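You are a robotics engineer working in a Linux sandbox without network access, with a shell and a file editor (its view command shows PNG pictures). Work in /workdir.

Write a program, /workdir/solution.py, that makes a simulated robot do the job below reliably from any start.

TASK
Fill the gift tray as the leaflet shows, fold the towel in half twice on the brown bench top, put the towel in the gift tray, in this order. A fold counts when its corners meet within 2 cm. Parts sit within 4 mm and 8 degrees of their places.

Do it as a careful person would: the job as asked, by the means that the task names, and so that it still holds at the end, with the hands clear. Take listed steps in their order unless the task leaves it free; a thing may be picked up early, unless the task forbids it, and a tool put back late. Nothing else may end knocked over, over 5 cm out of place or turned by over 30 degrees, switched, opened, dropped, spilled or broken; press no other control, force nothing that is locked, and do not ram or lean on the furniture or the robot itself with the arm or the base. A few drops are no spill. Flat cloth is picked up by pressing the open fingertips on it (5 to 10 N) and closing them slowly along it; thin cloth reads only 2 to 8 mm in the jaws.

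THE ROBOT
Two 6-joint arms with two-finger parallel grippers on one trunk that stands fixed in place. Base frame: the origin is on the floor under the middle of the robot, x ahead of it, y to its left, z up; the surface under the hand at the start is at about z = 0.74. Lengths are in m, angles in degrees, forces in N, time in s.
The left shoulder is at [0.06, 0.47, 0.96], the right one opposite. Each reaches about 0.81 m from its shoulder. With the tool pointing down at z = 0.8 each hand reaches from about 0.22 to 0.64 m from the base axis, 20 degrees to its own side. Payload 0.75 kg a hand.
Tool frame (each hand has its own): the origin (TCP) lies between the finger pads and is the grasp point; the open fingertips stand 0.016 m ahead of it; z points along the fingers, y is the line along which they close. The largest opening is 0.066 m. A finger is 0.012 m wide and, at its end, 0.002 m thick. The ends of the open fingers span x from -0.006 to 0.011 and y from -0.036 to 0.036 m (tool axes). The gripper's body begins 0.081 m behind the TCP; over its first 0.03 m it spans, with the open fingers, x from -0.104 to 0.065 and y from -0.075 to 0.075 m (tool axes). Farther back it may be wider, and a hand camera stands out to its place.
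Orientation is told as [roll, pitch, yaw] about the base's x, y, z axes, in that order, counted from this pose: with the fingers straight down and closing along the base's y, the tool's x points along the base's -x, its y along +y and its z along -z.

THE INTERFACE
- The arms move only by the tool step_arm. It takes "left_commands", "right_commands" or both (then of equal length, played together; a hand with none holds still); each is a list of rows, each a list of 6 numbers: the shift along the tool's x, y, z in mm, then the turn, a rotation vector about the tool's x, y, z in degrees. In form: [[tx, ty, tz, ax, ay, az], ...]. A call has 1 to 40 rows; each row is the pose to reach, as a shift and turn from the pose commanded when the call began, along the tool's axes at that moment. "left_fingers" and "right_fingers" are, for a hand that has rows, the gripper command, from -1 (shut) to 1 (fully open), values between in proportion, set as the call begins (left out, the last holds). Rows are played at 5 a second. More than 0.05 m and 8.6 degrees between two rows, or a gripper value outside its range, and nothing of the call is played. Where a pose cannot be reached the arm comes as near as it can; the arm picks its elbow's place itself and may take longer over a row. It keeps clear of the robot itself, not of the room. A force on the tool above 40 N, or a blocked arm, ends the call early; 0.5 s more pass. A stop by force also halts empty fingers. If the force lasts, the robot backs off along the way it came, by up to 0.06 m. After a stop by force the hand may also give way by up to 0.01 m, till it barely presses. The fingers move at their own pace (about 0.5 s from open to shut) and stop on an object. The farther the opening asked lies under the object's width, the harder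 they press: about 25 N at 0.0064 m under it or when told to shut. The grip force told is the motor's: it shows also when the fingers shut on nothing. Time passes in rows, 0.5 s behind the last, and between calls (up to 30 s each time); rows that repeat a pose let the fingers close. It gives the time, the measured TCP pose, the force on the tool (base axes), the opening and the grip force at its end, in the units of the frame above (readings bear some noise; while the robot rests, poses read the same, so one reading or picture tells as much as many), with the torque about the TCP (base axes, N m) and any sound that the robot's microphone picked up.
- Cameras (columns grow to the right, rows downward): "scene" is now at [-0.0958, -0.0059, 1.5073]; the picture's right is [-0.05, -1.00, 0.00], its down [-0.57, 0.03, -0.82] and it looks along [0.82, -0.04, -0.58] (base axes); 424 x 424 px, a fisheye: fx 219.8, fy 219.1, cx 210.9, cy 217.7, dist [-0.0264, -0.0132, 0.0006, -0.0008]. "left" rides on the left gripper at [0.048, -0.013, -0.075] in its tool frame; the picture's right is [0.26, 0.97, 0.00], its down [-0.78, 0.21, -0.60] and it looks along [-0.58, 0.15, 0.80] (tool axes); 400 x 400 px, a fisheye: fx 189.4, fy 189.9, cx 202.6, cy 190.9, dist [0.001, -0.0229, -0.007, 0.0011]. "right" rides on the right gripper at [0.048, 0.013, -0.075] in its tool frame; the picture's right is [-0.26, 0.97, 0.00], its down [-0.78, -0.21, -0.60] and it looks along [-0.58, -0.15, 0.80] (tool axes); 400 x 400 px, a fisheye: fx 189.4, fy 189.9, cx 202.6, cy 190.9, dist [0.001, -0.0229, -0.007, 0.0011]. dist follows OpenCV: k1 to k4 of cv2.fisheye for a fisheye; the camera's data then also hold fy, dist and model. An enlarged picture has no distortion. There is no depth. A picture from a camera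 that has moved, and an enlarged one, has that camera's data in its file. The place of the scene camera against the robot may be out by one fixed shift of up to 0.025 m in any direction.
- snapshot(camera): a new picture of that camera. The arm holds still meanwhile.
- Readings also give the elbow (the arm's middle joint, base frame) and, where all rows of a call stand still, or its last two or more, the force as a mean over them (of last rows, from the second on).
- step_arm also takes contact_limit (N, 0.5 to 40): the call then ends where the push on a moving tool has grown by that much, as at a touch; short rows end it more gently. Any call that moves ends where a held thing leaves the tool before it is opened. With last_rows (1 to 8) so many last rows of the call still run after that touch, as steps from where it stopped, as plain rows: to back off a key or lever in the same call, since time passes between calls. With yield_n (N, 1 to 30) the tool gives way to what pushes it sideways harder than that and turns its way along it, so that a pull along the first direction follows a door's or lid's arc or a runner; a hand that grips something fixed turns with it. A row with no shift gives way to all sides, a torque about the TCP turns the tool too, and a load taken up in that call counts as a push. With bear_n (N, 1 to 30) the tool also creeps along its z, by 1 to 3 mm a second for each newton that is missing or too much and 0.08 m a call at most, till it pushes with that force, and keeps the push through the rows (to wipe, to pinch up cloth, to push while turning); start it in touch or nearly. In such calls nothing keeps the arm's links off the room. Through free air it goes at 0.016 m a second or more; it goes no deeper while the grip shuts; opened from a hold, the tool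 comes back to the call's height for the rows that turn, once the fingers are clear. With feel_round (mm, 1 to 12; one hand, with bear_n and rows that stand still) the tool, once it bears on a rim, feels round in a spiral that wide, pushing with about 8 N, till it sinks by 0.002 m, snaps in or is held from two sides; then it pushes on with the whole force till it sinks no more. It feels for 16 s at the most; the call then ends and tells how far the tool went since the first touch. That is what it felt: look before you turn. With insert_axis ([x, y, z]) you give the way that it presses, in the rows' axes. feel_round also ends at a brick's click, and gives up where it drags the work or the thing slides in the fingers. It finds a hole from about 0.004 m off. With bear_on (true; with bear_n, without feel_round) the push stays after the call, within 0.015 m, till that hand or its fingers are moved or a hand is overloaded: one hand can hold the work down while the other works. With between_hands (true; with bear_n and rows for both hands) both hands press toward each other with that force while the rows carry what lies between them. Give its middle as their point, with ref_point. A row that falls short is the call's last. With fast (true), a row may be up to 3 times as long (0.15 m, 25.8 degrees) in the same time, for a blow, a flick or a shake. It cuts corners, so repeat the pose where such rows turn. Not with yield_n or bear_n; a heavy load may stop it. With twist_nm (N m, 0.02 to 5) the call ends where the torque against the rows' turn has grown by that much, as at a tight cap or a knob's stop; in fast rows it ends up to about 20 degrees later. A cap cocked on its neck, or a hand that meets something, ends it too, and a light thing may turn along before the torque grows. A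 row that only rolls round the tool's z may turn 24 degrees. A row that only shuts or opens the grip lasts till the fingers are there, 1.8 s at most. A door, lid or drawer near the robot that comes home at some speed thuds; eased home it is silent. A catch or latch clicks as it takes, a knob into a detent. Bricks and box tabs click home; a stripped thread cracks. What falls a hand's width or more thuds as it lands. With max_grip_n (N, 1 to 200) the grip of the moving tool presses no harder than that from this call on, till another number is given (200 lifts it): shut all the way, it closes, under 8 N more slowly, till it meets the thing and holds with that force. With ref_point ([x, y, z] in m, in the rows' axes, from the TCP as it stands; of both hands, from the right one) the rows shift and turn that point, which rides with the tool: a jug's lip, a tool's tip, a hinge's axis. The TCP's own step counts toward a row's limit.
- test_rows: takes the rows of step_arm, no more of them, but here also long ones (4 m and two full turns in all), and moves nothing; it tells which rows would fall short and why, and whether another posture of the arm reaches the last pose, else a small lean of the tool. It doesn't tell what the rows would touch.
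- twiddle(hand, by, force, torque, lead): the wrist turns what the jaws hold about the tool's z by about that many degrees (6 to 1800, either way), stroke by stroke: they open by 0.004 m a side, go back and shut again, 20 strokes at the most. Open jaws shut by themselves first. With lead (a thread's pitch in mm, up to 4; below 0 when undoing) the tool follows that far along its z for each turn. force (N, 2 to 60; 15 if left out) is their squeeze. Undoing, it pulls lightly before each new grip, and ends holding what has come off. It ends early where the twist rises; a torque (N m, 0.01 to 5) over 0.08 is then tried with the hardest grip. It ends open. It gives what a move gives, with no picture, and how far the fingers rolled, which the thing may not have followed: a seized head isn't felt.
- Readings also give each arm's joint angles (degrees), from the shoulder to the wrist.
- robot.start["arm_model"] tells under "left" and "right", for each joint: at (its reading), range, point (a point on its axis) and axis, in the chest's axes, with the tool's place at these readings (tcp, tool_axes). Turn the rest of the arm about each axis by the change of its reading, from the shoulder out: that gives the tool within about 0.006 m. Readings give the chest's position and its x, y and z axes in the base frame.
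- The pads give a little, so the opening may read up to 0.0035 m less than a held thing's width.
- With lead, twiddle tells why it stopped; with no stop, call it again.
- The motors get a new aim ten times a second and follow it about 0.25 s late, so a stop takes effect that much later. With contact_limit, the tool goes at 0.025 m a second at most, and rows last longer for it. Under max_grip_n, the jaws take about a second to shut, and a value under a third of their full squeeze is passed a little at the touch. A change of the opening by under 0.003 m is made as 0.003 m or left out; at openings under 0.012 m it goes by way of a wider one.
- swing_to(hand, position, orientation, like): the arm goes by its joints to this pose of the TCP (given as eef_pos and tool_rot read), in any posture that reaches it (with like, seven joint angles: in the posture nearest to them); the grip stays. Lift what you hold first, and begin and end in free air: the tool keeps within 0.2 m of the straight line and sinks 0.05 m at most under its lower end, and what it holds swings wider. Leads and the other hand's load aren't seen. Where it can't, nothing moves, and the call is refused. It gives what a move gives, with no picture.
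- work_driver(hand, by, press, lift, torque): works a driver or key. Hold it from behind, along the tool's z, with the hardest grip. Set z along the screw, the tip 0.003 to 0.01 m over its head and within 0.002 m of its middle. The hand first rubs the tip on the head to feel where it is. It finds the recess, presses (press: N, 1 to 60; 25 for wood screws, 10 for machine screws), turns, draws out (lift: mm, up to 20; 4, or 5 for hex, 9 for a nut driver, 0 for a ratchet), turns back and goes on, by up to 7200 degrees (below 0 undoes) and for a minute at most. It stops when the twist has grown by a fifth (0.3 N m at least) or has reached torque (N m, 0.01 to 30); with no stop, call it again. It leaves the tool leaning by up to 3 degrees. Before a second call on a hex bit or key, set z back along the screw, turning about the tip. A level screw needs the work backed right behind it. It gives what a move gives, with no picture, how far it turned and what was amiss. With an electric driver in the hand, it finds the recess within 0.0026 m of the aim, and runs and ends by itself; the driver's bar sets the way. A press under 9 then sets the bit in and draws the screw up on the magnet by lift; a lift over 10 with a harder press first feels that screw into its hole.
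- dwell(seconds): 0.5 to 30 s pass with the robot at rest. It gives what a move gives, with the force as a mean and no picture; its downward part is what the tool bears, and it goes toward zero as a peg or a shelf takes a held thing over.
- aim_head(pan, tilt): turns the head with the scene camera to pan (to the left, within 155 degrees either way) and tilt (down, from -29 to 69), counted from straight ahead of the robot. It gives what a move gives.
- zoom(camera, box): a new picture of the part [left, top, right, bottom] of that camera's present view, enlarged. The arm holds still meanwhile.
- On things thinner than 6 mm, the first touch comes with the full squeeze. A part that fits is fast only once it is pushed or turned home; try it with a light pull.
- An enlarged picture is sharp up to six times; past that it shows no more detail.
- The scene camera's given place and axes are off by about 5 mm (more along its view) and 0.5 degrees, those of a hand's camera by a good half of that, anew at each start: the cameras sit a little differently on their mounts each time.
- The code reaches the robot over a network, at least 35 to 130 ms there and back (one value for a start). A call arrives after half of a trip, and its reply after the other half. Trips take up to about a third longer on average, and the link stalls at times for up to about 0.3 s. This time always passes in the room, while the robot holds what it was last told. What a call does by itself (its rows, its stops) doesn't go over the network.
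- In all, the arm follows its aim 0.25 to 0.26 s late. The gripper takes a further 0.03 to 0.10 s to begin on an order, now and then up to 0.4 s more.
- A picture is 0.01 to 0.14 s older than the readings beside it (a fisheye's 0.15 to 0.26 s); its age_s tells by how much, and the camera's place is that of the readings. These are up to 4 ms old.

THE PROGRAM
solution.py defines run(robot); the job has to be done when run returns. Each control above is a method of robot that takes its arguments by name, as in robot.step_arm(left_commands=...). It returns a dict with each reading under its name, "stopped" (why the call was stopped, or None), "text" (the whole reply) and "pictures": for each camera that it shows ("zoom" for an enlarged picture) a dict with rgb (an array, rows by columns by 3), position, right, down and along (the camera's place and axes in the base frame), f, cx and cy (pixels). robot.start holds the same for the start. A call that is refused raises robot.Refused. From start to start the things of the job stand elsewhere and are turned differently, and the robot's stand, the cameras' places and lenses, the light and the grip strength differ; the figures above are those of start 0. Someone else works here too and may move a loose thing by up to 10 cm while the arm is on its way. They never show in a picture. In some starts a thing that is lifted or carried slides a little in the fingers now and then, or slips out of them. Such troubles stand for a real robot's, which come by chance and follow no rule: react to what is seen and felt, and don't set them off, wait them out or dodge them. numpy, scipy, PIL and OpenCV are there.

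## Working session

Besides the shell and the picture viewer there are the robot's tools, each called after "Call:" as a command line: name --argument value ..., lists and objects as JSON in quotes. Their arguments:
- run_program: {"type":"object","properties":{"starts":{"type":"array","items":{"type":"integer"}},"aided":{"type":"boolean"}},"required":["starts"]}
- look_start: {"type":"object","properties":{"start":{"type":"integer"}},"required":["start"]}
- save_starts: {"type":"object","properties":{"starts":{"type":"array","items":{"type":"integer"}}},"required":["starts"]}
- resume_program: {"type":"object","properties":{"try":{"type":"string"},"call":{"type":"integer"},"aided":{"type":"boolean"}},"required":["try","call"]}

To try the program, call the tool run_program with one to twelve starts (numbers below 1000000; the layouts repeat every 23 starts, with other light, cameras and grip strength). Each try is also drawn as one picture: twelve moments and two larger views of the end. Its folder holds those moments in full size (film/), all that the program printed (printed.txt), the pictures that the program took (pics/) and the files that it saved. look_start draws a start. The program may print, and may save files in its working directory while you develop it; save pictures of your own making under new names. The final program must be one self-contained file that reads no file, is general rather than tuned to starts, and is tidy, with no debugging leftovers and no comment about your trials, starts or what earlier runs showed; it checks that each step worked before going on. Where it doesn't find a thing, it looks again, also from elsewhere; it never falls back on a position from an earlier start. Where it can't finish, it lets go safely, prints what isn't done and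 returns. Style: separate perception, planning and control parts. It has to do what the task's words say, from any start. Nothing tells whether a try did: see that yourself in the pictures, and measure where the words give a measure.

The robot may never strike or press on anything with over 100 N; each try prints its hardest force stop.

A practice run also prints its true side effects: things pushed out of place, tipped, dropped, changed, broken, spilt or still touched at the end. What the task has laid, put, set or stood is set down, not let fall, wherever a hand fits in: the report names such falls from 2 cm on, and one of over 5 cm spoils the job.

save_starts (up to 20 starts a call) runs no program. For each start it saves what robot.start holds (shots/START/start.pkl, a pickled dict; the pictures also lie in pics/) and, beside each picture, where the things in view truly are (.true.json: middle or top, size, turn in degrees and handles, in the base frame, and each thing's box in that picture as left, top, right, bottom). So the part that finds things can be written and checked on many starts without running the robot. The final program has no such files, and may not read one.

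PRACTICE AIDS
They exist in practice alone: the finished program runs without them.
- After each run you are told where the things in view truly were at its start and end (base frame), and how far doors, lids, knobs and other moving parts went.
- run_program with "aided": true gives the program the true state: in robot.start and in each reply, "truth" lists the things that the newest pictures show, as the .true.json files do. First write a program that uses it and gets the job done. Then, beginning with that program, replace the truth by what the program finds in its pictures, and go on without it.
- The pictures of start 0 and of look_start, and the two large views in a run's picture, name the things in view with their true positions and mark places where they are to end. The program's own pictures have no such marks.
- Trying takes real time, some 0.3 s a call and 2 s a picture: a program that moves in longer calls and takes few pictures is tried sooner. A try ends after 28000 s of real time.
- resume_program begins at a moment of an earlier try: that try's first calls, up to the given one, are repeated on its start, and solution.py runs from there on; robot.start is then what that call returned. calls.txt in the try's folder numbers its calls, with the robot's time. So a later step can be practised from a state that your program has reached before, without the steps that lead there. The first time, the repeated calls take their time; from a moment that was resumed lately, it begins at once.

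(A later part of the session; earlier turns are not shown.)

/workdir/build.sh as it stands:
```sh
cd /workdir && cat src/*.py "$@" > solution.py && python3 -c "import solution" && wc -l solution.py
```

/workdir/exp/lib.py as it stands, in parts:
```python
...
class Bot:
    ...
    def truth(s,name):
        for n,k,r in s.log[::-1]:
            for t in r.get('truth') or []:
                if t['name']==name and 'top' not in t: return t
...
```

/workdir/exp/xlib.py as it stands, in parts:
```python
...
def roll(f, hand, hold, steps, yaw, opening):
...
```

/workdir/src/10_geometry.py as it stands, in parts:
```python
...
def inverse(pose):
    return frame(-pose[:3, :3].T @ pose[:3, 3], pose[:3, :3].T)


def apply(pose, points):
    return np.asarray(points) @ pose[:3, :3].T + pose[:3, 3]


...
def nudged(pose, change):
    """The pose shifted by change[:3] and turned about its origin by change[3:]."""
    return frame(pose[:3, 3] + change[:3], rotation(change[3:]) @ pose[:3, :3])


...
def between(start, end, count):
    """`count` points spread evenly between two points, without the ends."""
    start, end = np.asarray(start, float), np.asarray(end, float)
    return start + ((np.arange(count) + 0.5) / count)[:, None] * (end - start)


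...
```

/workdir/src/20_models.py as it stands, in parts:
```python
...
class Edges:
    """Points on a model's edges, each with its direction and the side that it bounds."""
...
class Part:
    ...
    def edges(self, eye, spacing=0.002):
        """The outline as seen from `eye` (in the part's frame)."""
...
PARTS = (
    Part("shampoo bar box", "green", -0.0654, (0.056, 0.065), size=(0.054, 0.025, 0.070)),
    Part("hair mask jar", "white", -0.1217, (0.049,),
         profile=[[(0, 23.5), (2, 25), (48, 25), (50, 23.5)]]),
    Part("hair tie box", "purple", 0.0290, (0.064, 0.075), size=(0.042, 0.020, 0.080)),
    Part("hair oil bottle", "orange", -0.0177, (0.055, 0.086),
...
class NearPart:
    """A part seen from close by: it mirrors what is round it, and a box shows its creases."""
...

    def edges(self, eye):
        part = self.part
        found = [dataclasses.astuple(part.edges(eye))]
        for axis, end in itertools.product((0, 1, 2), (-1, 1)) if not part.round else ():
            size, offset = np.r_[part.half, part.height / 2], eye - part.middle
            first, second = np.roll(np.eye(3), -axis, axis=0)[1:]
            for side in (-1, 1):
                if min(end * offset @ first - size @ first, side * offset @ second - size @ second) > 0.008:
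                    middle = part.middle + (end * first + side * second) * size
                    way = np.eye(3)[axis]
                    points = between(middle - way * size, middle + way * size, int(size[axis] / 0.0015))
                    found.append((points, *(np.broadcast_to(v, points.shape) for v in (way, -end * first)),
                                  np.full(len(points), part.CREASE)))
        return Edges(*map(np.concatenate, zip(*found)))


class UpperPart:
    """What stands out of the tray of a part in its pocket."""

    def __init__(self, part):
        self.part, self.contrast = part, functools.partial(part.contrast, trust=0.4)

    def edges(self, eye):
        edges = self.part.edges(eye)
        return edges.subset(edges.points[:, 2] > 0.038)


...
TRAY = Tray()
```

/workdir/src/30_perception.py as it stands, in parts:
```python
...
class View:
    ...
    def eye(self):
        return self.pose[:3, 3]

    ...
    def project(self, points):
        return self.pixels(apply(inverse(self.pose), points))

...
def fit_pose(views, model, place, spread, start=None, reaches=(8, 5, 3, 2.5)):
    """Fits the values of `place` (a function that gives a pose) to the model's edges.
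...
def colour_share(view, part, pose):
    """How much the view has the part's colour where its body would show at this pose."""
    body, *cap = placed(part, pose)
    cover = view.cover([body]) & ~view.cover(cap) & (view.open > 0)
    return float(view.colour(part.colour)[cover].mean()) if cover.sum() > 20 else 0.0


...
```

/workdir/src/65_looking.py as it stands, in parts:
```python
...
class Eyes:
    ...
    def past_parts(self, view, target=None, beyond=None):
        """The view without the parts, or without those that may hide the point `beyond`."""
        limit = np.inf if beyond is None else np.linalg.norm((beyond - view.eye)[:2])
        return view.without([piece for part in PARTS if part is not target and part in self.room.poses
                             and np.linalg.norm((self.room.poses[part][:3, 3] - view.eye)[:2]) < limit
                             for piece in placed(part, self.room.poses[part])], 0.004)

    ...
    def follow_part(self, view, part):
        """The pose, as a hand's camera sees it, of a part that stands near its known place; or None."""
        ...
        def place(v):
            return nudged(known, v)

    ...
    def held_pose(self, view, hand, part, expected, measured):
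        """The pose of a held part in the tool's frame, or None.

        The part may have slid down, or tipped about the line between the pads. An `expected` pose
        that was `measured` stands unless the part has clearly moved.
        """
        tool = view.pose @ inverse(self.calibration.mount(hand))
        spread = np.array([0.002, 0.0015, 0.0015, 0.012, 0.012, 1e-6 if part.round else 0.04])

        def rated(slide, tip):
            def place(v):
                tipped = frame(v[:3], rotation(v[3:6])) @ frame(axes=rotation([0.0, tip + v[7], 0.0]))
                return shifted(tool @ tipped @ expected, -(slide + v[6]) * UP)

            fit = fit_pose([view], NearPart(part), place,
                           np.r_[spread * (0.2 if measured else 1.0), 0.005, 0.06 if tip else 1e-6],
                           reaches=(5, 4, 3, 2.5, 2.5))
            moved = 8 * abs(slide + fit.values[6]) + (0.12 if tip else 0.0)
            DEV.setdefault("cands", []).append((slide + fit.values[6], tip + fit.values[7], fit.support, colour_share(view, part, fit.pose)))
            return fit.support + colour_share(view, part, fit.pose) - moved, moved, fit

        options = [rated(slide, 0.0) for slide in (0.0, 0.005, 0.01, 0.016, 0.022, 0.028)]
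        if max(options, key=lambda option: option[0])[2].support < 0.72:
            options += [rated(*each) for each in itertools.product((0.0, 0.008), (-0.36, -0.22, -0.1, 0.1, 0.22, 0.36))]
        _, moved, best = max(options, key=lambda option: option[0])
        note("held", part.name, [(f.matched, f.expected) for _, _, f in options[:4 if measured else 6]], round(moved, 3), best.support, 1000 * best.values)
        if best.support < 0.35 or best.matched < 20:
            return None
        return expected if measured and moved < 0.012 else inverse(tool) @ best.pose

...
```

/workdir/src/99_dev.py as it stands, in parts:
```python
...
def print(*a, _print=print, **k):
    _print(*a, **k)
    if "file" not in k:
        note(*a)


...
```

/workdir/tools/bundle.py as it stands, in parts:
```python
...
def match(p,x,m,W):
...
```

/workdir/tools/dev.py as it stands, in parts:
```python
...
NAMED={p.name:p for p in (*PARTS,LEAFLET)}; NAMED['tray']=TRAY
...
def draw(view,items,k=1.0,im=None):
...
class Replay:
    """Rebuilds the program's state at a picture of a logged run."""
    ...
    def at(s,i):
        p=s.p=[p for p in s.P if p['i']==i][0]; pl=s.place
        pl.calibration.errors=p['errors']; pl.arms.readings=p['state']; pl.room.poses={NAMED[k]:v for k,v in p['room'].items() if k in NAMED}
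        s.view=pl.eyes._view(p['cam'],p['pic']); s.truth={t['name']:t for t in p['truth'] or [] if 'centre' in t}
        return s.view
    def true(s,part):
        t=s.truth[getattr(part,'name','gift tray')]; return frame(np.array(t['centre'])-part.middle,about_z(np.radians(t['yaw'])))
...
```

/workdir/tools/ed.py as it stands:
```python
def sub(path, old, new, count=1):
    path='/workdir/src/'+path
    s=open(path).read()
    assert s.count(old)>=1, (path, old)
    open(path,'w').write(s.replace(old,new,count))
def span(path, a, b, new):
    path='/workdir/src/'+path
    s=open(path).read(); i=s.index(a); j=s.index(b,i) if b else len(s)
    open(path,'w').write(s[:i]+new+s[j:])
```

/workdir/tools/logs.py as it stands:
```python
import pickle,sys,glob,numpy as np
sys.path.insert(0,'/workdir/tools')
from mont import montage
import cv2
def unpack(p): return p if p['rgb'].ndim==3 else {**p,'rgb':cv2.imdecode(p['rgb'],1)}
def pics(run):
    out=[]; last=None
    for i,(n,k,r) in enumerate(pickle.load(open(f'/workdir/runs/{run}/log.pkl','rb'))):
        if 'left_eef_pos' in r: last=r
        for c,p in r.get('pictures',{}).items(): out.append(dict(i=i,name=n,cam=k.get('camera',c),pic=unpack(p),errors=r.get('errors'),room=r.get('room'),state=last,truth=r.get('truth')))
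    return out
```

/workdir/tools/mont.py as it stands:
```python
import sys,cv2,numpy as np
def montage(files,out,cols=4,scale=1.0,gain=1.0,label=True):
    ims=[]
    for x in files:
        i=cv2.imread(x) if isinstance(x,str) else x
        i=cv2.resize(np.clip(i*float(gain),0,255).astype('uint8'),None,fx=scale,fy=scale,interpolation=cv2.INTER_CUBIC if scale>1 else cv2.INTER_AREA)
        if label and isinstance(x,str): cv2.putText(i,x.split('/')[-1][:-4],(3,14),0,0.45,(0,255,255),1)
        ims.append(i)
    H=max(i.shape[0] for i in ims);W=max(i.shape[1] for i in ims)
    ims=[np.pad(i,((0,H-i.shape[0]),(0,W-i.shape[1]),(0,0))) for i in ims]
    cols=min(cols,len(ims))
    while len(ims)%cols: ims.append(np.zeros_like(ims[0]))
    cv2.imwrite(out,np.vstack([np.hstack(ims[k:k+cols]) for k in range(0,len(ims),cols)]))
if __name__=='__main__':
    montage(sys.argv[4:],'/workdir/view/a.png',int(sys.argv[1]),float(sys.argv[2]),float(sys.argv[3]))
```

```bash
cd /workdir && cat > /tmp/e.py <<'E'
exec(open('tools/ed.py').read())
span('20_models.py','''    def edges(self, eye):
        part = self.part
        found = [dataclasses.astuple(part.edges(eye))]''','class UpperPart:','''    def edges(self, eye):
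        """The outline of a round part; of a box, the edges of the faces that are in plain view."""
        part = self.part
        if part.round:
            return part.edges(eye)
        size, found = np.r_[part.half, part.height / 2], []
        for axis, end, side in itertools.product((0, 1, 2), (-1, 1), (-1, 1)):
            way, first, second = np.roll(np.eye(3), -axis, axis=0)
            faces = np.array([end * first, side * second])
            ahead = faces @ (eye - part.middle) - np.abs(faces) @ size
            if ahead.max() > 0.015:
                kind, spacing = (part.CREASE, 0.003) if ahead.min() > 0.0 else (part.OUTLINE, 0.002)
                middle = part.middle + faces.sum(0) * size
                points = between(middle - way * size, middle + way * size, int(2 * size[axis] / spacing))[1:-1]
                found.append((points, *(np.broadcast_to(v, points.shape) for v in (way, -faces[np.argmin(ahead)])),
                              np.full(len(points), kind)))
        return Edges(*map(np.concatenate, zip(*found))) if found else part.edges(eye)


''')
sub('65_looking.py','''            moved = 8 * abs(slide + fit.values[6]) + (0.12 if tip else 0.0)''','''            moved = 8 * abs(slide + fit.values[6]) + (0.12 + 0.2 * abs(tip + fit.values[7]) if tip else 0.0)''')
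sub('65_looking.py','''            return fit.support + colour_share(view, part, fit.pose) - moved, moved, fit''','''            return fit.support + min(colour_share(view, part, fit.pose), 0.65) - moved, moved, fit''')
E
python3 /tmp/e.py && sh build.sh && sed -n '/^class NearPart/,/^class Leaflet/p' src/20_models.py | tail -22 && time python3 /tmp/h1.py 095
```

```text
3219 solution.py
            ahead = faces @ (eye - part.middle) - np.abs(faces) @ size
            if ahead.max() > 0.015:
                kind, spacing = (part.CREASE, 0.003) if ahead.min() > 0.0 else (part.OUTLINE, 0.002)
                middle = part.middle + faces.sum(0) * size
                points = between(middle - way * size, middle + way * size, int(2 * size[axis] / spacing))[1:-1]
                found.append((points, *(np.broadcast_to(v, points.shape) for v in (way, -faces[np.argmin(ahead)])),
                              np.full(len(points), kind)))
        return Edges(*map(np.concatenate, zip(*found))) if found else part.edges(eye)


class UpperPart:
    """What stands out of the tray of a part in its pocket."""

    def __init__(self, part):
        self.part, self.contrast = part, functools.partial(part.contrast, trust=0.4)

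    def edges(self, eye):
        edges = self.part.edges(eye)
        return edges.subset(edges.points[:, 2] > 0.038)


class Leaflet(Part):
991 none 8 tip searches 61
095_start74 85 shampoo ba True [-0.8  0.3  0.5] [0.1 2.4 0.7] 1 0
095_start74 252 conditione True [-1.1  0.6 -0.8] [-2.1 -0.2  4.1] 1 1
095_start74 255 conditione True [-1.4  1.3 -1. ] [-2.7  1.2  3.9] 0 0
095_start74 259 conditione True [-1.   0.9 -1. ] [-2.3  0.9  3.9] 1 0
096_start103 108 hair tie b True [0.6 1.7 3. ] [-0.4  2.8  0.5] 0 0
096_start103 111 hair tie b True [0.8 1.1 2.9] [-0.1  2.3  0.4] 1 1
096_start103 254 hair mist  True [-2.1 -2.3  0.4] [-1.6 -1.  -3.2] 0 1
096_start103 257 hair mist  True [-1.  -0.5  4. ] [0.1 0.6 0.4] 0 0
096_start103 261 hair mist  True [-0.8 -0.8  3. ] [ 0.2  0.3 -0.6] 0 0
096_start104 178 hair oil b True [ 0.   1.4 -0.7] [-0.   1.4  1.5] 1 1
096_start105 58 hair mist  True [ 1.1 -1.8 -0.6] [ 2.  -2.3 -3.4] 1 1
096_start108 57 shampoo ba True [-1.5  1.8  0.9] [-0.8  1.  -2.5] 3 4
096_start108 80 shampoo ba False [-2.   2.1  0.5] [-2.1  1.9  0.7] 0 2
096_start108 84 shampoo ba False [-1.9  1.4  0.1] [-2.1  1.2  0.3] 0 1
096_start96 105 shampoo ba False [-2.4  2.2  0.5] [-2.4  2.3  0.3] 1 1
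096_start96 109 shampoo ba False [-2.7  2.4 -0.1] [-2.7  2.6 -0.2] 1 1
096_start96 161 hair tie b True [-2.7  1.4  0.2] [-4.1  3.   6.3] 1 1
096_start96 164 hair tie b True [-1.6  2.6 -0.4] [-3.8  2.8  5.7] 1 1
096_start96 168 hair tie b True [-2.   2.6  0.6] [-4.1  2.8  6.6] 0 1
096_start98 110 hair tie b True [-1.5 -0.3  0. ] [-3.6 -0.5  4.4] 1 1
096_start98 113 hair tie b True [-0.9 -0.2  0.3] [-3.  -0.8  1.6] 1 2
096_start98 117 hair tie b True [-0.3  0.5 -0.4] [-2.4 -0.1  0.9] 0 2
099_start116 56 hair tie b True [-5.4 -2.6  1.9] [-6.7 -4.3  5.7] 0 2
099_start116 59 hair tie b True [-1.8 -4.9  2.2] [-4.  -4.4  3.3] 0 2
099_start133 57 shampoo ba False [ 4.5 -2.5  0.9] [ 4.3 -1.8  0.4] 1 1
099_start133 61 shampoo ba False [ 4.2 -1.4  1.3] [ 4.1 -0.8  0.8] 1 1
099_start134 145 hair tie b True [ 2.9 -3.1  3.4] [ 0.9 -2.6  7.7] 1 1
099_start134 148 hair tie b True [ 3.5 -4.4  0.4] [ 1.7 -5.5  4.8] 1 1
099_start134 152 hair tie b True [ 3.1 -3.6  0.6] [ 1.4 -4.7  5. ] 1 0
099_start134 207 hair mist  False [ 1.7 -3.4  0.6] None 2 1
100_start117 116 hair tie b True [-5.2  2.8  1.1] [-3.8  4.3 -2. ] 1 1
100_start117 119 hair tie b True [-1.4  1.9  3.4] [-0.5  3.7  0.4] 1 1
100_start117 123 hair tie b True [-0.9  1.9  3.5] [-0.1  3.7  0.4] 1 1
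100_start117 131 hair tie b True [-1.   1.7  3.4] [-0.2  3.5  0.4] 1 1
100_start119 163 hair tie b True [-7.2  2.7  6.1] [-7.1  3.5  0.1] 0 0
100_start119 166 hair tie b True [-3.9  2.9  6.3] [-4.3  3.5  0.3] 0 1
100_start119 170 hair tie b True [-3.7  2.7  7.1] [-4.2  3.3  1.2] 0 1
100_start122 164 shampoo ba True [-2.1  2.1  3. ] [-0.8  0.2  5.1] 4 2
100_start122 173 shampoo ba True [-2.3  3.1  3.3] [-1.1  1.2  5.3] 4 2
100_start122 191 shampoo ba True [-2.2 -1.7  2.3] [-0.1 -1.5  1.7] 3 3
100_start128 58 hair mist  True [ 0.7 -1.5 -0.4] [ 1.5 -2.1 -2.8] 0 0
100_start129 175 hair oil b True [-1.8  0.7 -1.9] None 7 8
100_start129 178 hair oil b True [-2.5  1.2 -1.5] [-1.9  0.5 -4.4] 7 8
100_start129 187 hair oil b True [-2.3  1.7 -1.3] [-1.9  0.8 -4.2] 7 8
100_start129 191 hair oil b True [-2.6  1.3 -1.1] [-2.2  0.4 -4. ] 7 7
100_start129 198 hair oil b True [-2.1 -0.2 -2.3] [-2.3  0.1 -6. ] 13 14
100_start129 205 hair oil b True [-2.3  0.1 -1.8] [-2.2 -0.8 -6.8] 24 26
100_start129 215 hair oil b True [-1.7  2.  -0.7] [-0.8  3.6 -6.7] 19 21
100_start131 55 shampoo ba True [-0.9  3.2  2.5] [2.9 5.4 0.1] 4 0
100_start131 58 shampoo ba True [-1.3  1.8  2.7] [2.9 0.3 0.4] 5 0
100_start131 82 shampoo ba False [-1.3  2.4  1.2] [-1.6  2.9  0.4] 1 1
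100_start135 196 hair mist  True [ 0.4  3.3 -0.5] [  0.5   3.  -26.8] 1 1
100_start135 199 hair mist  True [ 1.3  2.5 -0.1] [  1.6   2.3 -26.4] 0 0
100_start135 203 hair mist  True [2.1 2.5 0. ] [  2.4   2.3 -26.2] 0 0
100_start135 209 hair mist  True [ 0.9  1.9 -0.3] [  1.1   1.8 -26.6] 0 1
100_start135 214 hair mist  True [ 2.3  2.1 -1.6] [  2.1   2.2 -26.5] 0 2
100_start135 224 hair mist  True [-0.   1.5 -1.9] [ -0.3   0.9 -26.8] 1 3
100_start135 231 hair mist  True [0.1 2.6 8.6] [  0.3   1.3 -13.5] 2 7
100_start135 240 hair mist  True [0.  3.1 7.9] [ -0.5   1.8 -16.7] 1 8
100_start135 247 hair mist  True [0.8 4.3 4.7] [ -0.    1.2 -15.1] 6 12
100_start135 258 hair mist  True [0.8 4.3 5. ] [ -0.4   1.  -16.9] 7 13
100_start135 265 hair mist  True [0.6 4.3 1.9] [ -1.9  -4.9 -13.3] 15 21
100_start135 276 hair mist  True [0.6 3.9 1.1] [-2.3 -5.5 -0.6] 17 23
100_start150 167 hair oil b True [-0.7  0.1  0.7] [ 0.   0.4 -1.3] 1 2
real	0m52.182s
user	1m39.191s
sys	0m2.265s
```

```bash
cd /workdir && cat tools/dev.py; grep -n "STAT\|Setback" runs/100_start119/notes.txt | tail -22
```

```text
import glob,sys,pickle,time,json
sys.path.insert(0,'/workdir/tools')
exec(''.join(open(f).read() for f in sorted(glob.glob('/workdir/src/*.py'))))
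del print
def note(*a): print("    ",*[round(float(x),4) if isinstance(x,(float,np.floating)) else x for x in a])
from logs import pics
from mont import montage
np.set_printoptions(precision=1,suppress=True,linewidth=170)
NAMED={p.name:p for p in (*PARTS,LEAFLET)}; NAMED['tray']=TRAY
def true_pose(truth,name):
    for t in truth:
        if t['name']==name and 'centre' in t: return frame(t['centre'][:2]+[t['foot_top_z'][0]],about_z(np.radians(t['yaw'])))
def show(view,k=1.0,gain=110):
    im=np.clip(view.rgb[...,::-1]*gain*(0.5+0.5*view.open[...,None]),0,255).astype(np.uint8); return cv2.resize(im,None,fx=k,fy=k,interpolation=cv2.INTER_CUBIC)
def dot(im,u,k,col,r=14):
    if np.all(np.abs(u)<3000): cv2.circle(im,tuple((((np.asarray(u)+.5)*k-.5)*16).astype(int)),r,col,-1,cv2.LINE_AA,4)
def draw(view,items,k=1.0,im=None):
    if im is None: im=show(view,k)
    for model,pose in items:
        e=model.edges(apply(inverse(pose),view.eye)); sc=min(2,np.sqrt(view.focal[0]/190))
        for u in view.project(apply(pose,e.points)): dot(im,u,k,(255,0,255))
        P,px,n,_=match_edges(view,model,pose,2.5*sc); u=view.project(apply(pose,P)) if len(P) else []
        for a,b,c in zip(u,px,n):
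            dot(im,a,k,(0,255,0) if abs((a-b)@c)<.9*sc else (255,255,0))
    return im
class Replay:
    """Rebuilds the program's state at a picture of a logged run."""
    def __init__(s,run):
        s.P=pics(run); s.start={**s.P[0]['state'],'pictures':{p['cam']:p['pic'] for p in s.P if p['i']<=3*('base' in s.P[0]['state'])}}; s.Refused=Exception; s.place=Workplace(s)
        s.bal={}
        base=s.P[0]['state'].get('base')
        if base:
            s.place.calibration.mounts=base['mounts']; s.bal=dict(base['balances']); s.place.eyes.balances=dict(s.bal); return
        for p in s.P[3:]:
            if p['name']=='snapshot' and p['cam'] not in s.bal: s.at(p['i']); s.bal[p['cam']]=s.place.eyes.balances[p['cam']]=s.view.balance
    def at(s,i):
        p=s.p=[p for p in s.P if p['i']==i][0]; pl=s.place
        pl.calibration.errors=p['errors']; pl.arms.readings=p['state']; pl.room.poses={NAMED[k]:v for k,v in p['room'].items() if k in NAMED}
        s.view=pl.eyes._view(p['cam'],p['pic']); s.truth={t['name']:t for t in p['truth'] or [] if 'centre' in t}
        return s.view
    def true(s,part):
        t=s.truth[getattr(part,'name','gift tray')]; return frame(np.array(t['centre'])-part.middle,about_z(np.radians(t['yaw'])))
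def plan_image(view,z=0.744,k=0.001,box=(0.15,0.75,-0.2,0.6)):
    xs=np.arange(box[1],box[0],-k); ys=np.arange(box[3],box[2],-k)
    g=np.stack(np.broadcast_arrays(xs[:,None],ys,z),-1)
    return sample(show(view),view.project(g)), lambda p: np.array([(box[3]-p[1])/k,(box[1]-p[0])/k])
class Shot:
    def __init__(s,k):
        s.start=pickle.load(open(f'/workdir/shots/{k}/start.pkl','rb')); s.Refused=Exception; s.place=Workplace(s)
        s.view=s.place.eyes._view('scene',s.start['pictures']['scene'])
        s.truth={t['name']:t for t in json.load(open(f'/workdir/shots/{k}/pics/000_scene.true.json'))['things']}
276:[306 548s] STAT land1 13 c2 [352, -70, 3] c1 [-2, 257, 3] c3 [16, 7, 21] c4 [28, 232, 25] tips [[31, 232, 21], [18, 5, 18]] [0.0032, 0.0025] gaps [38, 17, 257, 225, 251, 233]
280:[313 561s] STAT square 12 c2 [350, -70, 3] c1 [-2, 256, 3] c3 [1, -5, 20] c4 [-6, 240, 8] tips [] [0.0332, 0.0335] gaps [17, 5, 256, 245, 262, 240]
292:[328 610s] STAT square 65 c2 [502, -39, 3] c1 [2, 254, 3] c3 [1, -6, 19] c4 [-2, 238, 8] tips [] [0.0122, 0.0116] gaps [17, 6, 254, 244, 261, 238]
308:[352 669s] STAT nipped 65 c2 [494, -28, 3] c1 [26, 223, 15] c3 [-1, -6, 17] c4 [15, 215, 20] tips [[223, 232, 14], [25, 213, 12]] [0.0043, 0.0044] gaps [13, 6, 224, 222, 230, 216]
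314:[358 678s] STAT raised 69 c2 [511, -33, 3] c1 [14, 131, 96] c3 [0, -6, 17] c4 [4, 128, 105] tips [[199, 123, 94], [9, 126, 95]] [0.0042, 0.0041] gaps [11, 6, 132, 134, 138, 128]
316:[360 684s] STAT land2 69 c2 [512, -33, 3] c1 [21, 12, 30] c3 [0, -5, 17] c4 [9, 16, 36] tips [[207, 35, 25], [16, 11, 27]] [0.0041, 0.0041] gaps [13, 5, 24, 23, 28, 18]
318:[364 690s] STAT free 69 c2 [512, -32, 3] c1 [3, 1, 21] c3 [-1, -8, 9] c4 [-3, -11, 21] tips [[211, 35, 23], [5, -5, 113]] [0.004, 0.0332] gaps [13, 8, 3, 4, 10, 11]
324:[374 715s] STAT packet 69 c2 [512, -33, 3] c1 [-2, 2, 21] c3 [-2, -7, 9] c4 [-3, -10, 20] tips [] [0.033, 0.0122] gaps [12, 7, 3, 3, 9, 10]
335:[391 748s] STAT scooped 69 c2 [497, 11, 11] c1 [-8, -10, 35] c3 [1, -6, 18] c4 [-2, -14, 29] tips [[11, -13, 12]] [0.033, 0.0103] gaps [6, 6, 13, 8, 10, 14]
337:[393 752s] STAT lifted 69 c2 [500, 40, 129] c1 [-10, -13, 150] c3 [0, -6, 135] c4 [-4, -15, 146] tips [[11, -13, 130]] [0.033, 0.0101] gaps [6, 6, 17, 10, 12, 16]
340:[397 768s] STAT carried 128 c2 [322, -287, 99] c1 [77, 19, 287] c3 [67, 15, 270] c4 [76, 14, 281] tips [] [0.033, 0.0084] gaps [5, 69, 80, 9, 11, 77]
342:[400 778s] STAT land3 128 c2 [369, -369, 7] c1 [-135, -76, 48] c3 [-136, -76, 27] c4 [-132, -79, 42] tips [[-137, -77, 16]] [0.033, 0.0083] gaps [4, 156, 155, 5, 1, 154]
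344:[404 785s] STAT in 128 c2 [369, -369, 7] c1 [-188, -84, 25] c3 [-188, -107, 8] c4 [-188, -107, 14] tips [[-146, -83, 104]] [0.033, 0.0332] gaps [23, 216, 206, 0, 23, 216]
350:[411 797s] STAT end 128 c2 [369, -369, 7] c1 [-188, -84, 25] c3 [-188, -107, 8] c4 [-188, -107, 14] tips [] [0.033, 0.0122] gaps [23, 216, 206, 0, 23, 216]
```

```bash
cd /workdir && cat > /tmp/h3.py <<'E'
exec(open('/workdir/tools/dev.py').read())
ims=[]
for run,i,name in (('096_start108',80,'shampoo bar box'),('099_start133',57,'shampoo bar box'),('100_start131',55,'shampoo bar box'),('100_start122',157,'shampoo bar box')):
    R=Replay(run); v=R.at(i); part=NAMED[name]; P=R.true(part)
    eye=apply(inverse(P),v.eye); print(run,(eye-part.middle)*1000, (np.abs(eye-part.middle)-np.r_[part.half,part.height/2])*1000)
    fit=fit_pose([v],NearPart(part),lambda x:nudged(P,x),[.003,.003,.003,.03,.03,.04],reaches=(5,4,3,2.5,2.5)); print(fit.matched,fit.expected)
    im=draw(v,[(NearPart(part),fit.pose)],2); c=(v.project(apply(P,part.middle))*2).astype(int); c=np.clip(c,200,600)
    ims.append(im[c[1]-200:c[1]+200,c[0]-200:c[0]+200])
cv2.imwrite('view/a.png',np.hstack(ims))
E
python3 /tmp/h3.py
```

```text
096_start108 [-41.3  12.4  93.4] [14.3 -0.1 58.4]
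19 22
099_start133 [-38.4  17.5  93.4] [11.4  5.  58.4]
19 36
100_start131 [-84.2  10.3  51.3] [57.2 -2.2 16.3]
74 75
100_start122 [ 17.6  16.3 123.7] [-9.4  3.8 88.7]
37 38
```

View /workdir/view/a.png

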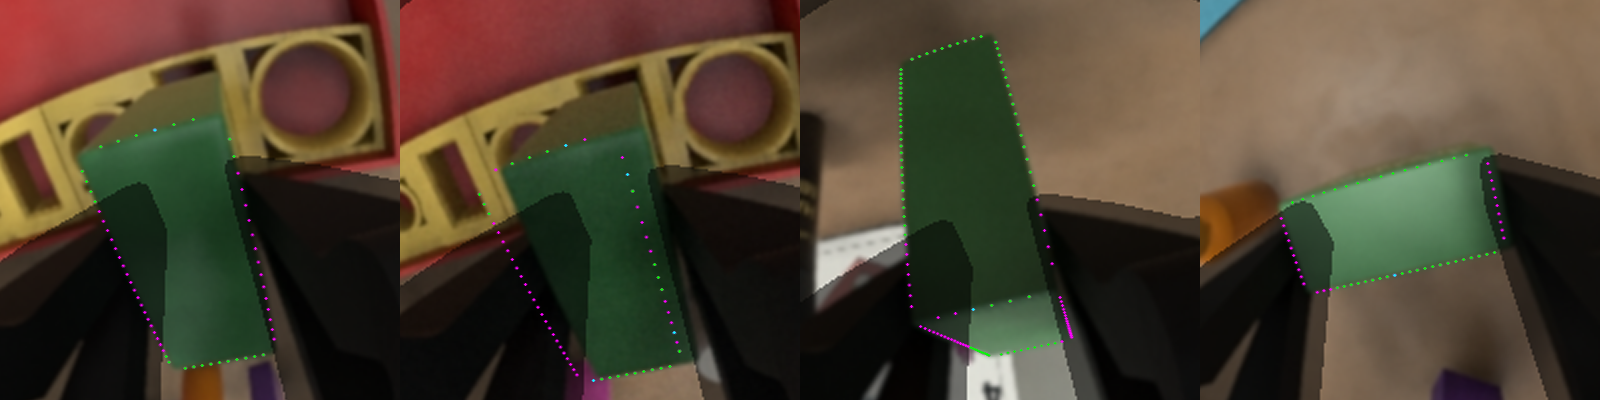

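```bash
cd /workdir && cat > /tmp/e.py <<'E'
exec(open('tools/ed.py').read())
sub('20_models.py','if ahead.max() > 0.015:','if ahead.max() > 0.008:')
sub('65_looking.py','if best.support < 0.35 or best.matched < 20:','if best.support < 0.35 or best.matched < 15:')
E
python3 /tmp/e.py && sh build.sh && cat > /tmp/f1.py <<'E'
import sys,re
exec(open('/workdir/tools/dev.py').read())
LAST=[]
def note(*a): LAST[:]=a
from multiprocessing import Pool
def one(d):
    run=d.split('/')[-1]; R=Replay(run); N=open(f'/workdir/{d}/notes.txt').read().split('\n'); out=[]
    for k,l in enumerate(N):
        m=re.match(r'\[(\d+) \d+s\] (follow|seated) (.*?) (\d+) (\d+) \[',l)
        if not m: continue
        i=int(m[1]); part=NAMED[m[3]]; v=R.at(i); t=R.truth.get(part.name)
        if t is None: continue
        if m[2]=='follow':
            if 'box' not in part.name: continue
            known=R.place.room.poses[part]
            P=R.place.eyes.follow_part(v,part)
            old=re.search(r'truth-est .*?\[(.*?)\]',N[k+1])
            out.append(dict(kind='follow',run=run,i=i,part=part.name,off=np.linalg.norm(np.array(t['centre'])-apply(known,part.middle))*1000,new=(LAST[2],LAST[3]),was=(int(m[4]),int(m[5])),err=None if P is None else (np.array(t['centre'])-apply(P,part.middle))*1000,old=old and np.array(old[1].split(),float)))
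        else:
            seat=R.place.room.poses[TRAY]@TRAY.seat(part); vv=R.place.eyes.past_parts(v,part,seat[:3,3])
            out.append(dict(kind='seated',run=run,i=i,part=part.name,cam=R.p['cam'],was=(int(m[4]),int(m[5])),off=np.linalg.norm(np.array(t['centre'])-apply(seat,part.middle))*1000,share=colour_share(vv,part,seat)))
    return out
runs=[d for d in open('/tmp/full.txt').read().split() if d[5:8]>=sys.argv[1]]
res=sum(Pool(2).map(one,runs,1),[]); pickle.dump(res,open('/tmp/f1.pkl','wb'))
F=[r for r in res if r['kind']=='follow']
print(len(F),'support new',np.percentile([r['new'][0]/max(1,r['new'][1]) for r in F if r['off']<8],[0,5,10,50])*100,'was',np.percentile([r['was'][0]/max(1,r['was'][1]) for r in F if r['off']<8],[0,5,10,50])*100)
for r in F:
    if r['err'] is None or r['old'] is None or np.abs(r['err']-r['old']).max()>1.5: print(r['run'],r['i'],r['part'][:8],round(r['off']),r['new'],r['was'],r['err'],r['old'])
S=[r for r in res if r['kind']=='seated']
for p in PARTS: print(p.name,np.percentile([r['share'] for r in S if r['part']==p.name and r['off']<10],[0,5,10,50])*100)
for r in S:
    if r['off']>=10: print(r)
E
python3 /tmp/f1.py 095;  python3 /tmp/h1.py 095 | grep -v "start129\|start135\|hair tie\|mist\|condit\|oil"
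```

```text
3219 solution.py
161 support new [52.  78.2 82.1 98. ] was [34.7 45.6 66.2 95.8]
095_start76 108 hair tie 23 (28, 113) (31, 185) None None
095_start79 66 shampoo  4 (141, 142) (156, 157) [ 0.9 -2.3 -2.4] [ 0.7 -2.3  0. ]
095_start86 93 shampoo  2 (139, 142) (153, 157) [-0.4  0.8  2.8] [-0.6  0.9  0. ]
095_start87 46 shampoo  4 (106, 121) (121, 157) [5.2 0.2 2.6] [ 5.2 -1.2  4.6]
095_start89 66 hair tie 1 (111, 113) (129, 148) [1.9 1.3 1.8] [1.3 0.9 0. ]
096_start103 122 hair tie 2 (96, 97) (125, 126) [1.8 0.9 1.9] [1.7 1.  0. ]
096_start114 67 hair tie 7 (141, 142) (154, 156) [-3.8  1.4  1.8] [-3.9  1.3  0. ]
096_start94 103 hair tie 0 (88, 113) (73, 148) [-0.8  0.8 -0. ] None
096_start94 114 hair tie 0 (88, 113) (71, 148) [-0.9  0.5 -0. ] None
099_start115 69 shampoo  7 (121, 121) (136, 157) [ 1.5 -4.3 -2.6] [ 0.6 -4.4  0. ]
099_start116 70 hair tie 6 (108, 110) (112, 148) [ 0.2 -4.4  1.7] [-0.8 -4.7  0. ]
099_start125 67 shampoo  5 (139, 142) (153, 157) [-0.2 -3.7 -1.9] [-0.3 -3.7  0. ]
099_start126 142 hair tie 4 (111, 111) (121, 121) [0.9 3.6 1.6] [0.8 3.6 0. ]
099_start132 93 shampoo  3 (141, 142) (156, 157) [ 2.4 -0.3  2.5] [ 2.2 -0.4  0. ]
100_start122 50 shampoo  3 (51, 61) (65, 147) [-1.   0.4  1.8] None
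100_start122 61 shampoo  3 (79, 152) (72, 167) [-1.1  0.7  2.2] None
100_start122 72 shampoo  3 (51, 60) (58, 144) [-1.   0.6  2.1] None
100_start122 83 shampoo  3 (54, 61) (76, 167) [-1.   0.5  2. ] None
100_start122 94 shampoo  3 (93, 152) (70, 167) [-0.9  0.5  2.1] None
100_start122 105 shampoo  3 (79, 150) (66, 165) [-1.   0.7  2.2] None
100_start122 116 shampoo  3 (51, 61) (71, 167) [-1.1  0.5  2.1] None
100_start122 127 shampoo  3 (97, 152) (58, 167) [-1.   0.4  2.4] None
100_start122 138 shampoo  3 (51, 56) (68, 149) [-0.2  1.1  3.8] None
100_start122 149 shampoo  3 (52, 60) (74, 145) [-0.8  0.4  2.2] [-0.6  3.7  1.2]
100_start135 65 hair tie 3 (108, 113) (142, 148) [3.  2.2 2.4] [3.  2.3 0. ]
100_start137 67 hair tie 6 (136, 142) (153, 156) [-4.1  1.9  2. ] [-4.2  1.9  0. ]
shampoo bar box [46.7 65.  66.3 80.7]
hair mask jar [56.6 71.3 75.8 90.6]
hair tie box [25.5 33.8 35.1 66.1]
hair oil bottle [89.7 93.6 94.  96.4]
hair mist bottle [29.4 34.7 37.2 47.9]
conditioner bottle [42.7 52.6 54.3 59.2]
{'kind': 'seated', 'run': '100_start129', 'i': 232, 'part': 'hair oil bottle', 'cam': 'scene', 'was': (41, 68), 'off': np.float64(463.2963179285632), 'share': 0.0}
{'kind': 'seated', 'run': '100_start135', 'i': 295, 'part': 'hair mist bottle', 'cam': 'scene', 'was': (28, 78), 'off': np.float64(162.8751955655139), 'share': 0.0}
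991 none 1 tip searches 61
095_start74 85 shampoo ba True [-0.8  0.2  0.5] [0.1 2.4 0.7] 1 0
096_start108 57 shampoo ba True [-1.5  1.8  0.9] [-0.8  1.  -2.5] 3 4
100_start122 164 shampoo ba True [-2.1  2.1  3. ] [-0.8  0.2  5.1] 4 2
100_start122 173 shampoo ba True [-2.3  3.1  3.3] [-1.1  1.2  5.3] 4 2
100_start122 191 shampoo ba True [-2.2 -1.7  2.3] [-0.1 -1.5  1.7] 3 3
100_start131 55 shampoo ba True [-0.9  3.2  2.5] [2.9 5.4 0.1] 4 0
100_start131 58 shampoo ba True [-1.3  1.8  2.7] [2.9 0.3 0.4] 5 0
```

```bash
cd /workdir && cat > /tmp/s1.py <<'E'
import re,numpy as np
rows=[]
for d in open('/tmp/full.txt').read().split():
    N=open(f'/workdir/{d}/notes.txt').read().split('\n')
    for k,l in enumerate(N):
        if 'true in seat' in l and 'sink' in N[k-1] and 'feel' in N[k+1]:
            v=np.array(re.search(r'\[([^\[]*)\]$',N[k-1].strip())[1].split(),float); t=np.array(re.search(r'in seat .*?\[(.*?)\]',l)[1].split(),float)
            j=k+1
            while 'feel' in N[j+1]: j+=1
            f=np.array(re.search(r'feel \S+ \[(.*?)\]',N[j])[1].split(),float)
            rows.append((np.hypot(*v[:2]),np.hypot(*t[:2]),f[2]>11,d,l.split('seat')[1][:14]))
a=np.array([r[:3] for r in rows],float); print(len(a),'hits',a[:,2].sum())
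for lo,hi in ((0,1),(1,1.5),(1.5,2),(2,3),(3,9)):
    m=(a[:,0]>=lo)&(a[:,0]<hi); print(lo,hi,m.sum(),a[m,2].sum())
for r in rows:
    if r[2]: print(round(r[0],1),round(r[1],1),r[3],r[4])
E
python3 /tmp/s1.py; sed -n '/168 /,/180 /p' runs/100_start129/notes.txt | head -24
```

```text
641 hits 15.0
0 1 553 12.0
1 1.5 57 0.0
1.5 2 20 1.0
2 3 10 1.0
3 9 1 1.0
0.4 2.3 runs/082_start21  shampoo bar b
0.4 2.0 runs/082_start21  shampoo bar b
0.6 0.2 runs/082_start21  conditioner b
0.6 1.8 runs/084_start29  hair tie box 
0.6 0.8 runs/084_start33  shampoo bar b
1.6 1.8 runs/099_start126  hair oil bott
0.8 1.4 runs/100_start117  hair tie box 
0.8 4.1 runs/100_start122  shampoo bar b
0.3 2.7 runs/100_start122  shampoo bar b
0.4 2.0 runs/100_start128  shampoo bar b
3.2 2.1 runs/100_start129  hair oil bott
0.4 3.3 runs/100_start129  hair oil bott
2.3 1.2 runs/100_start129  hair oil bott
0.9 0.4 runs/100_start135  hair mist bot
0.1 0.4 runs/100_start135  hair mist bot
[7 6s] found conditioner bottle 162 168 [ 414.2 -156.4]
[7 6s] found hair mist bottle 85 93 [ 604.6 -109.6]
[7 6s] found hair tie box 63 142 [ 299.9 -149.6]
[10 12s] sight right (639, 653, array([ -3.9,   9.5,  -0.5, -24.4,  11. ,   2.3]))
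[13 18s] sight right (485, 497, array([-0.4,  1.1,  0. , -2.2, -0.7,  1. ]))
[17 29s] sight right (595, 617, array([-0.5,  0.5, -0.3, -2.2, -1.9, -1.7]))
[20 37s] sight right (493, 538, array([ 1.1,  1.1, -0. , -1.5,  1.4,  4. ]))
[23 43s] sight right (416, 454, array([ 1.4,  1.8,  0.1, -4.9,  5.6, -2.6]))
[28 60s] sight left (528, 580, array([  6.4,   0.6,  -0.2,  40. ,  -5.8, -34. ]))
[31 65s] sight left (467, 546, array([  0.7,   0. ,  -6.6, -11.6,  -5.3,  -3.8]))
[34 73s] sight left (440, 522, array([ 1.7, -2.2,  0.6,  4.6,  2.2, -0.7]))
[37 79s] sight left (469, 567, array([ 2.4, -3.2, -2.2, -4.1,  7.1, -4.3]))
[39 88s] find tray (582, 594, array([-2.2, -4.1, -5.2,  2.5, -7.6, -0.8]))
[39 88s] survey [5, 4] [0.6 0.4 0.  0.  0.  2.1]
[41 88s] found shampoo bar box 145 149 [532.3 -90.4]
[41 88s] found hair mask jar 101 124 [307.2   2.7]
[41 88s] found hair oil bottle 125 129 [371.8 -73.4]
[41 88s] found conditioner bottle 162 168 [ 413.2 -148.4]
[41 88s] found hair mist bottle 84 92 [ 603.8 -102.3]
[41 88s] found hair tie box 60 142 [ 300.4 -140.5]
[41 88s] calib left [-0.  -0.3  0.1 -0.2 -1.4  2.1 -3.5  1.9 -1.8  0.7 -0.9 -0.6 -0.1 -0.2 -0. ]
[41 88s] calib right [-0.4 -0.1  0.2  1.5 -1.  -0.5  0.2 -3.1  0.9  0.3  0.2 -0.6 -0.  -0.1 -0. ]
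[41 88s] calib scene [-1.4  9.4  7.8 -0.5  2.4 -3.3]
[41 88s] calib tray [ 0.5  2.3 -6.6]
```

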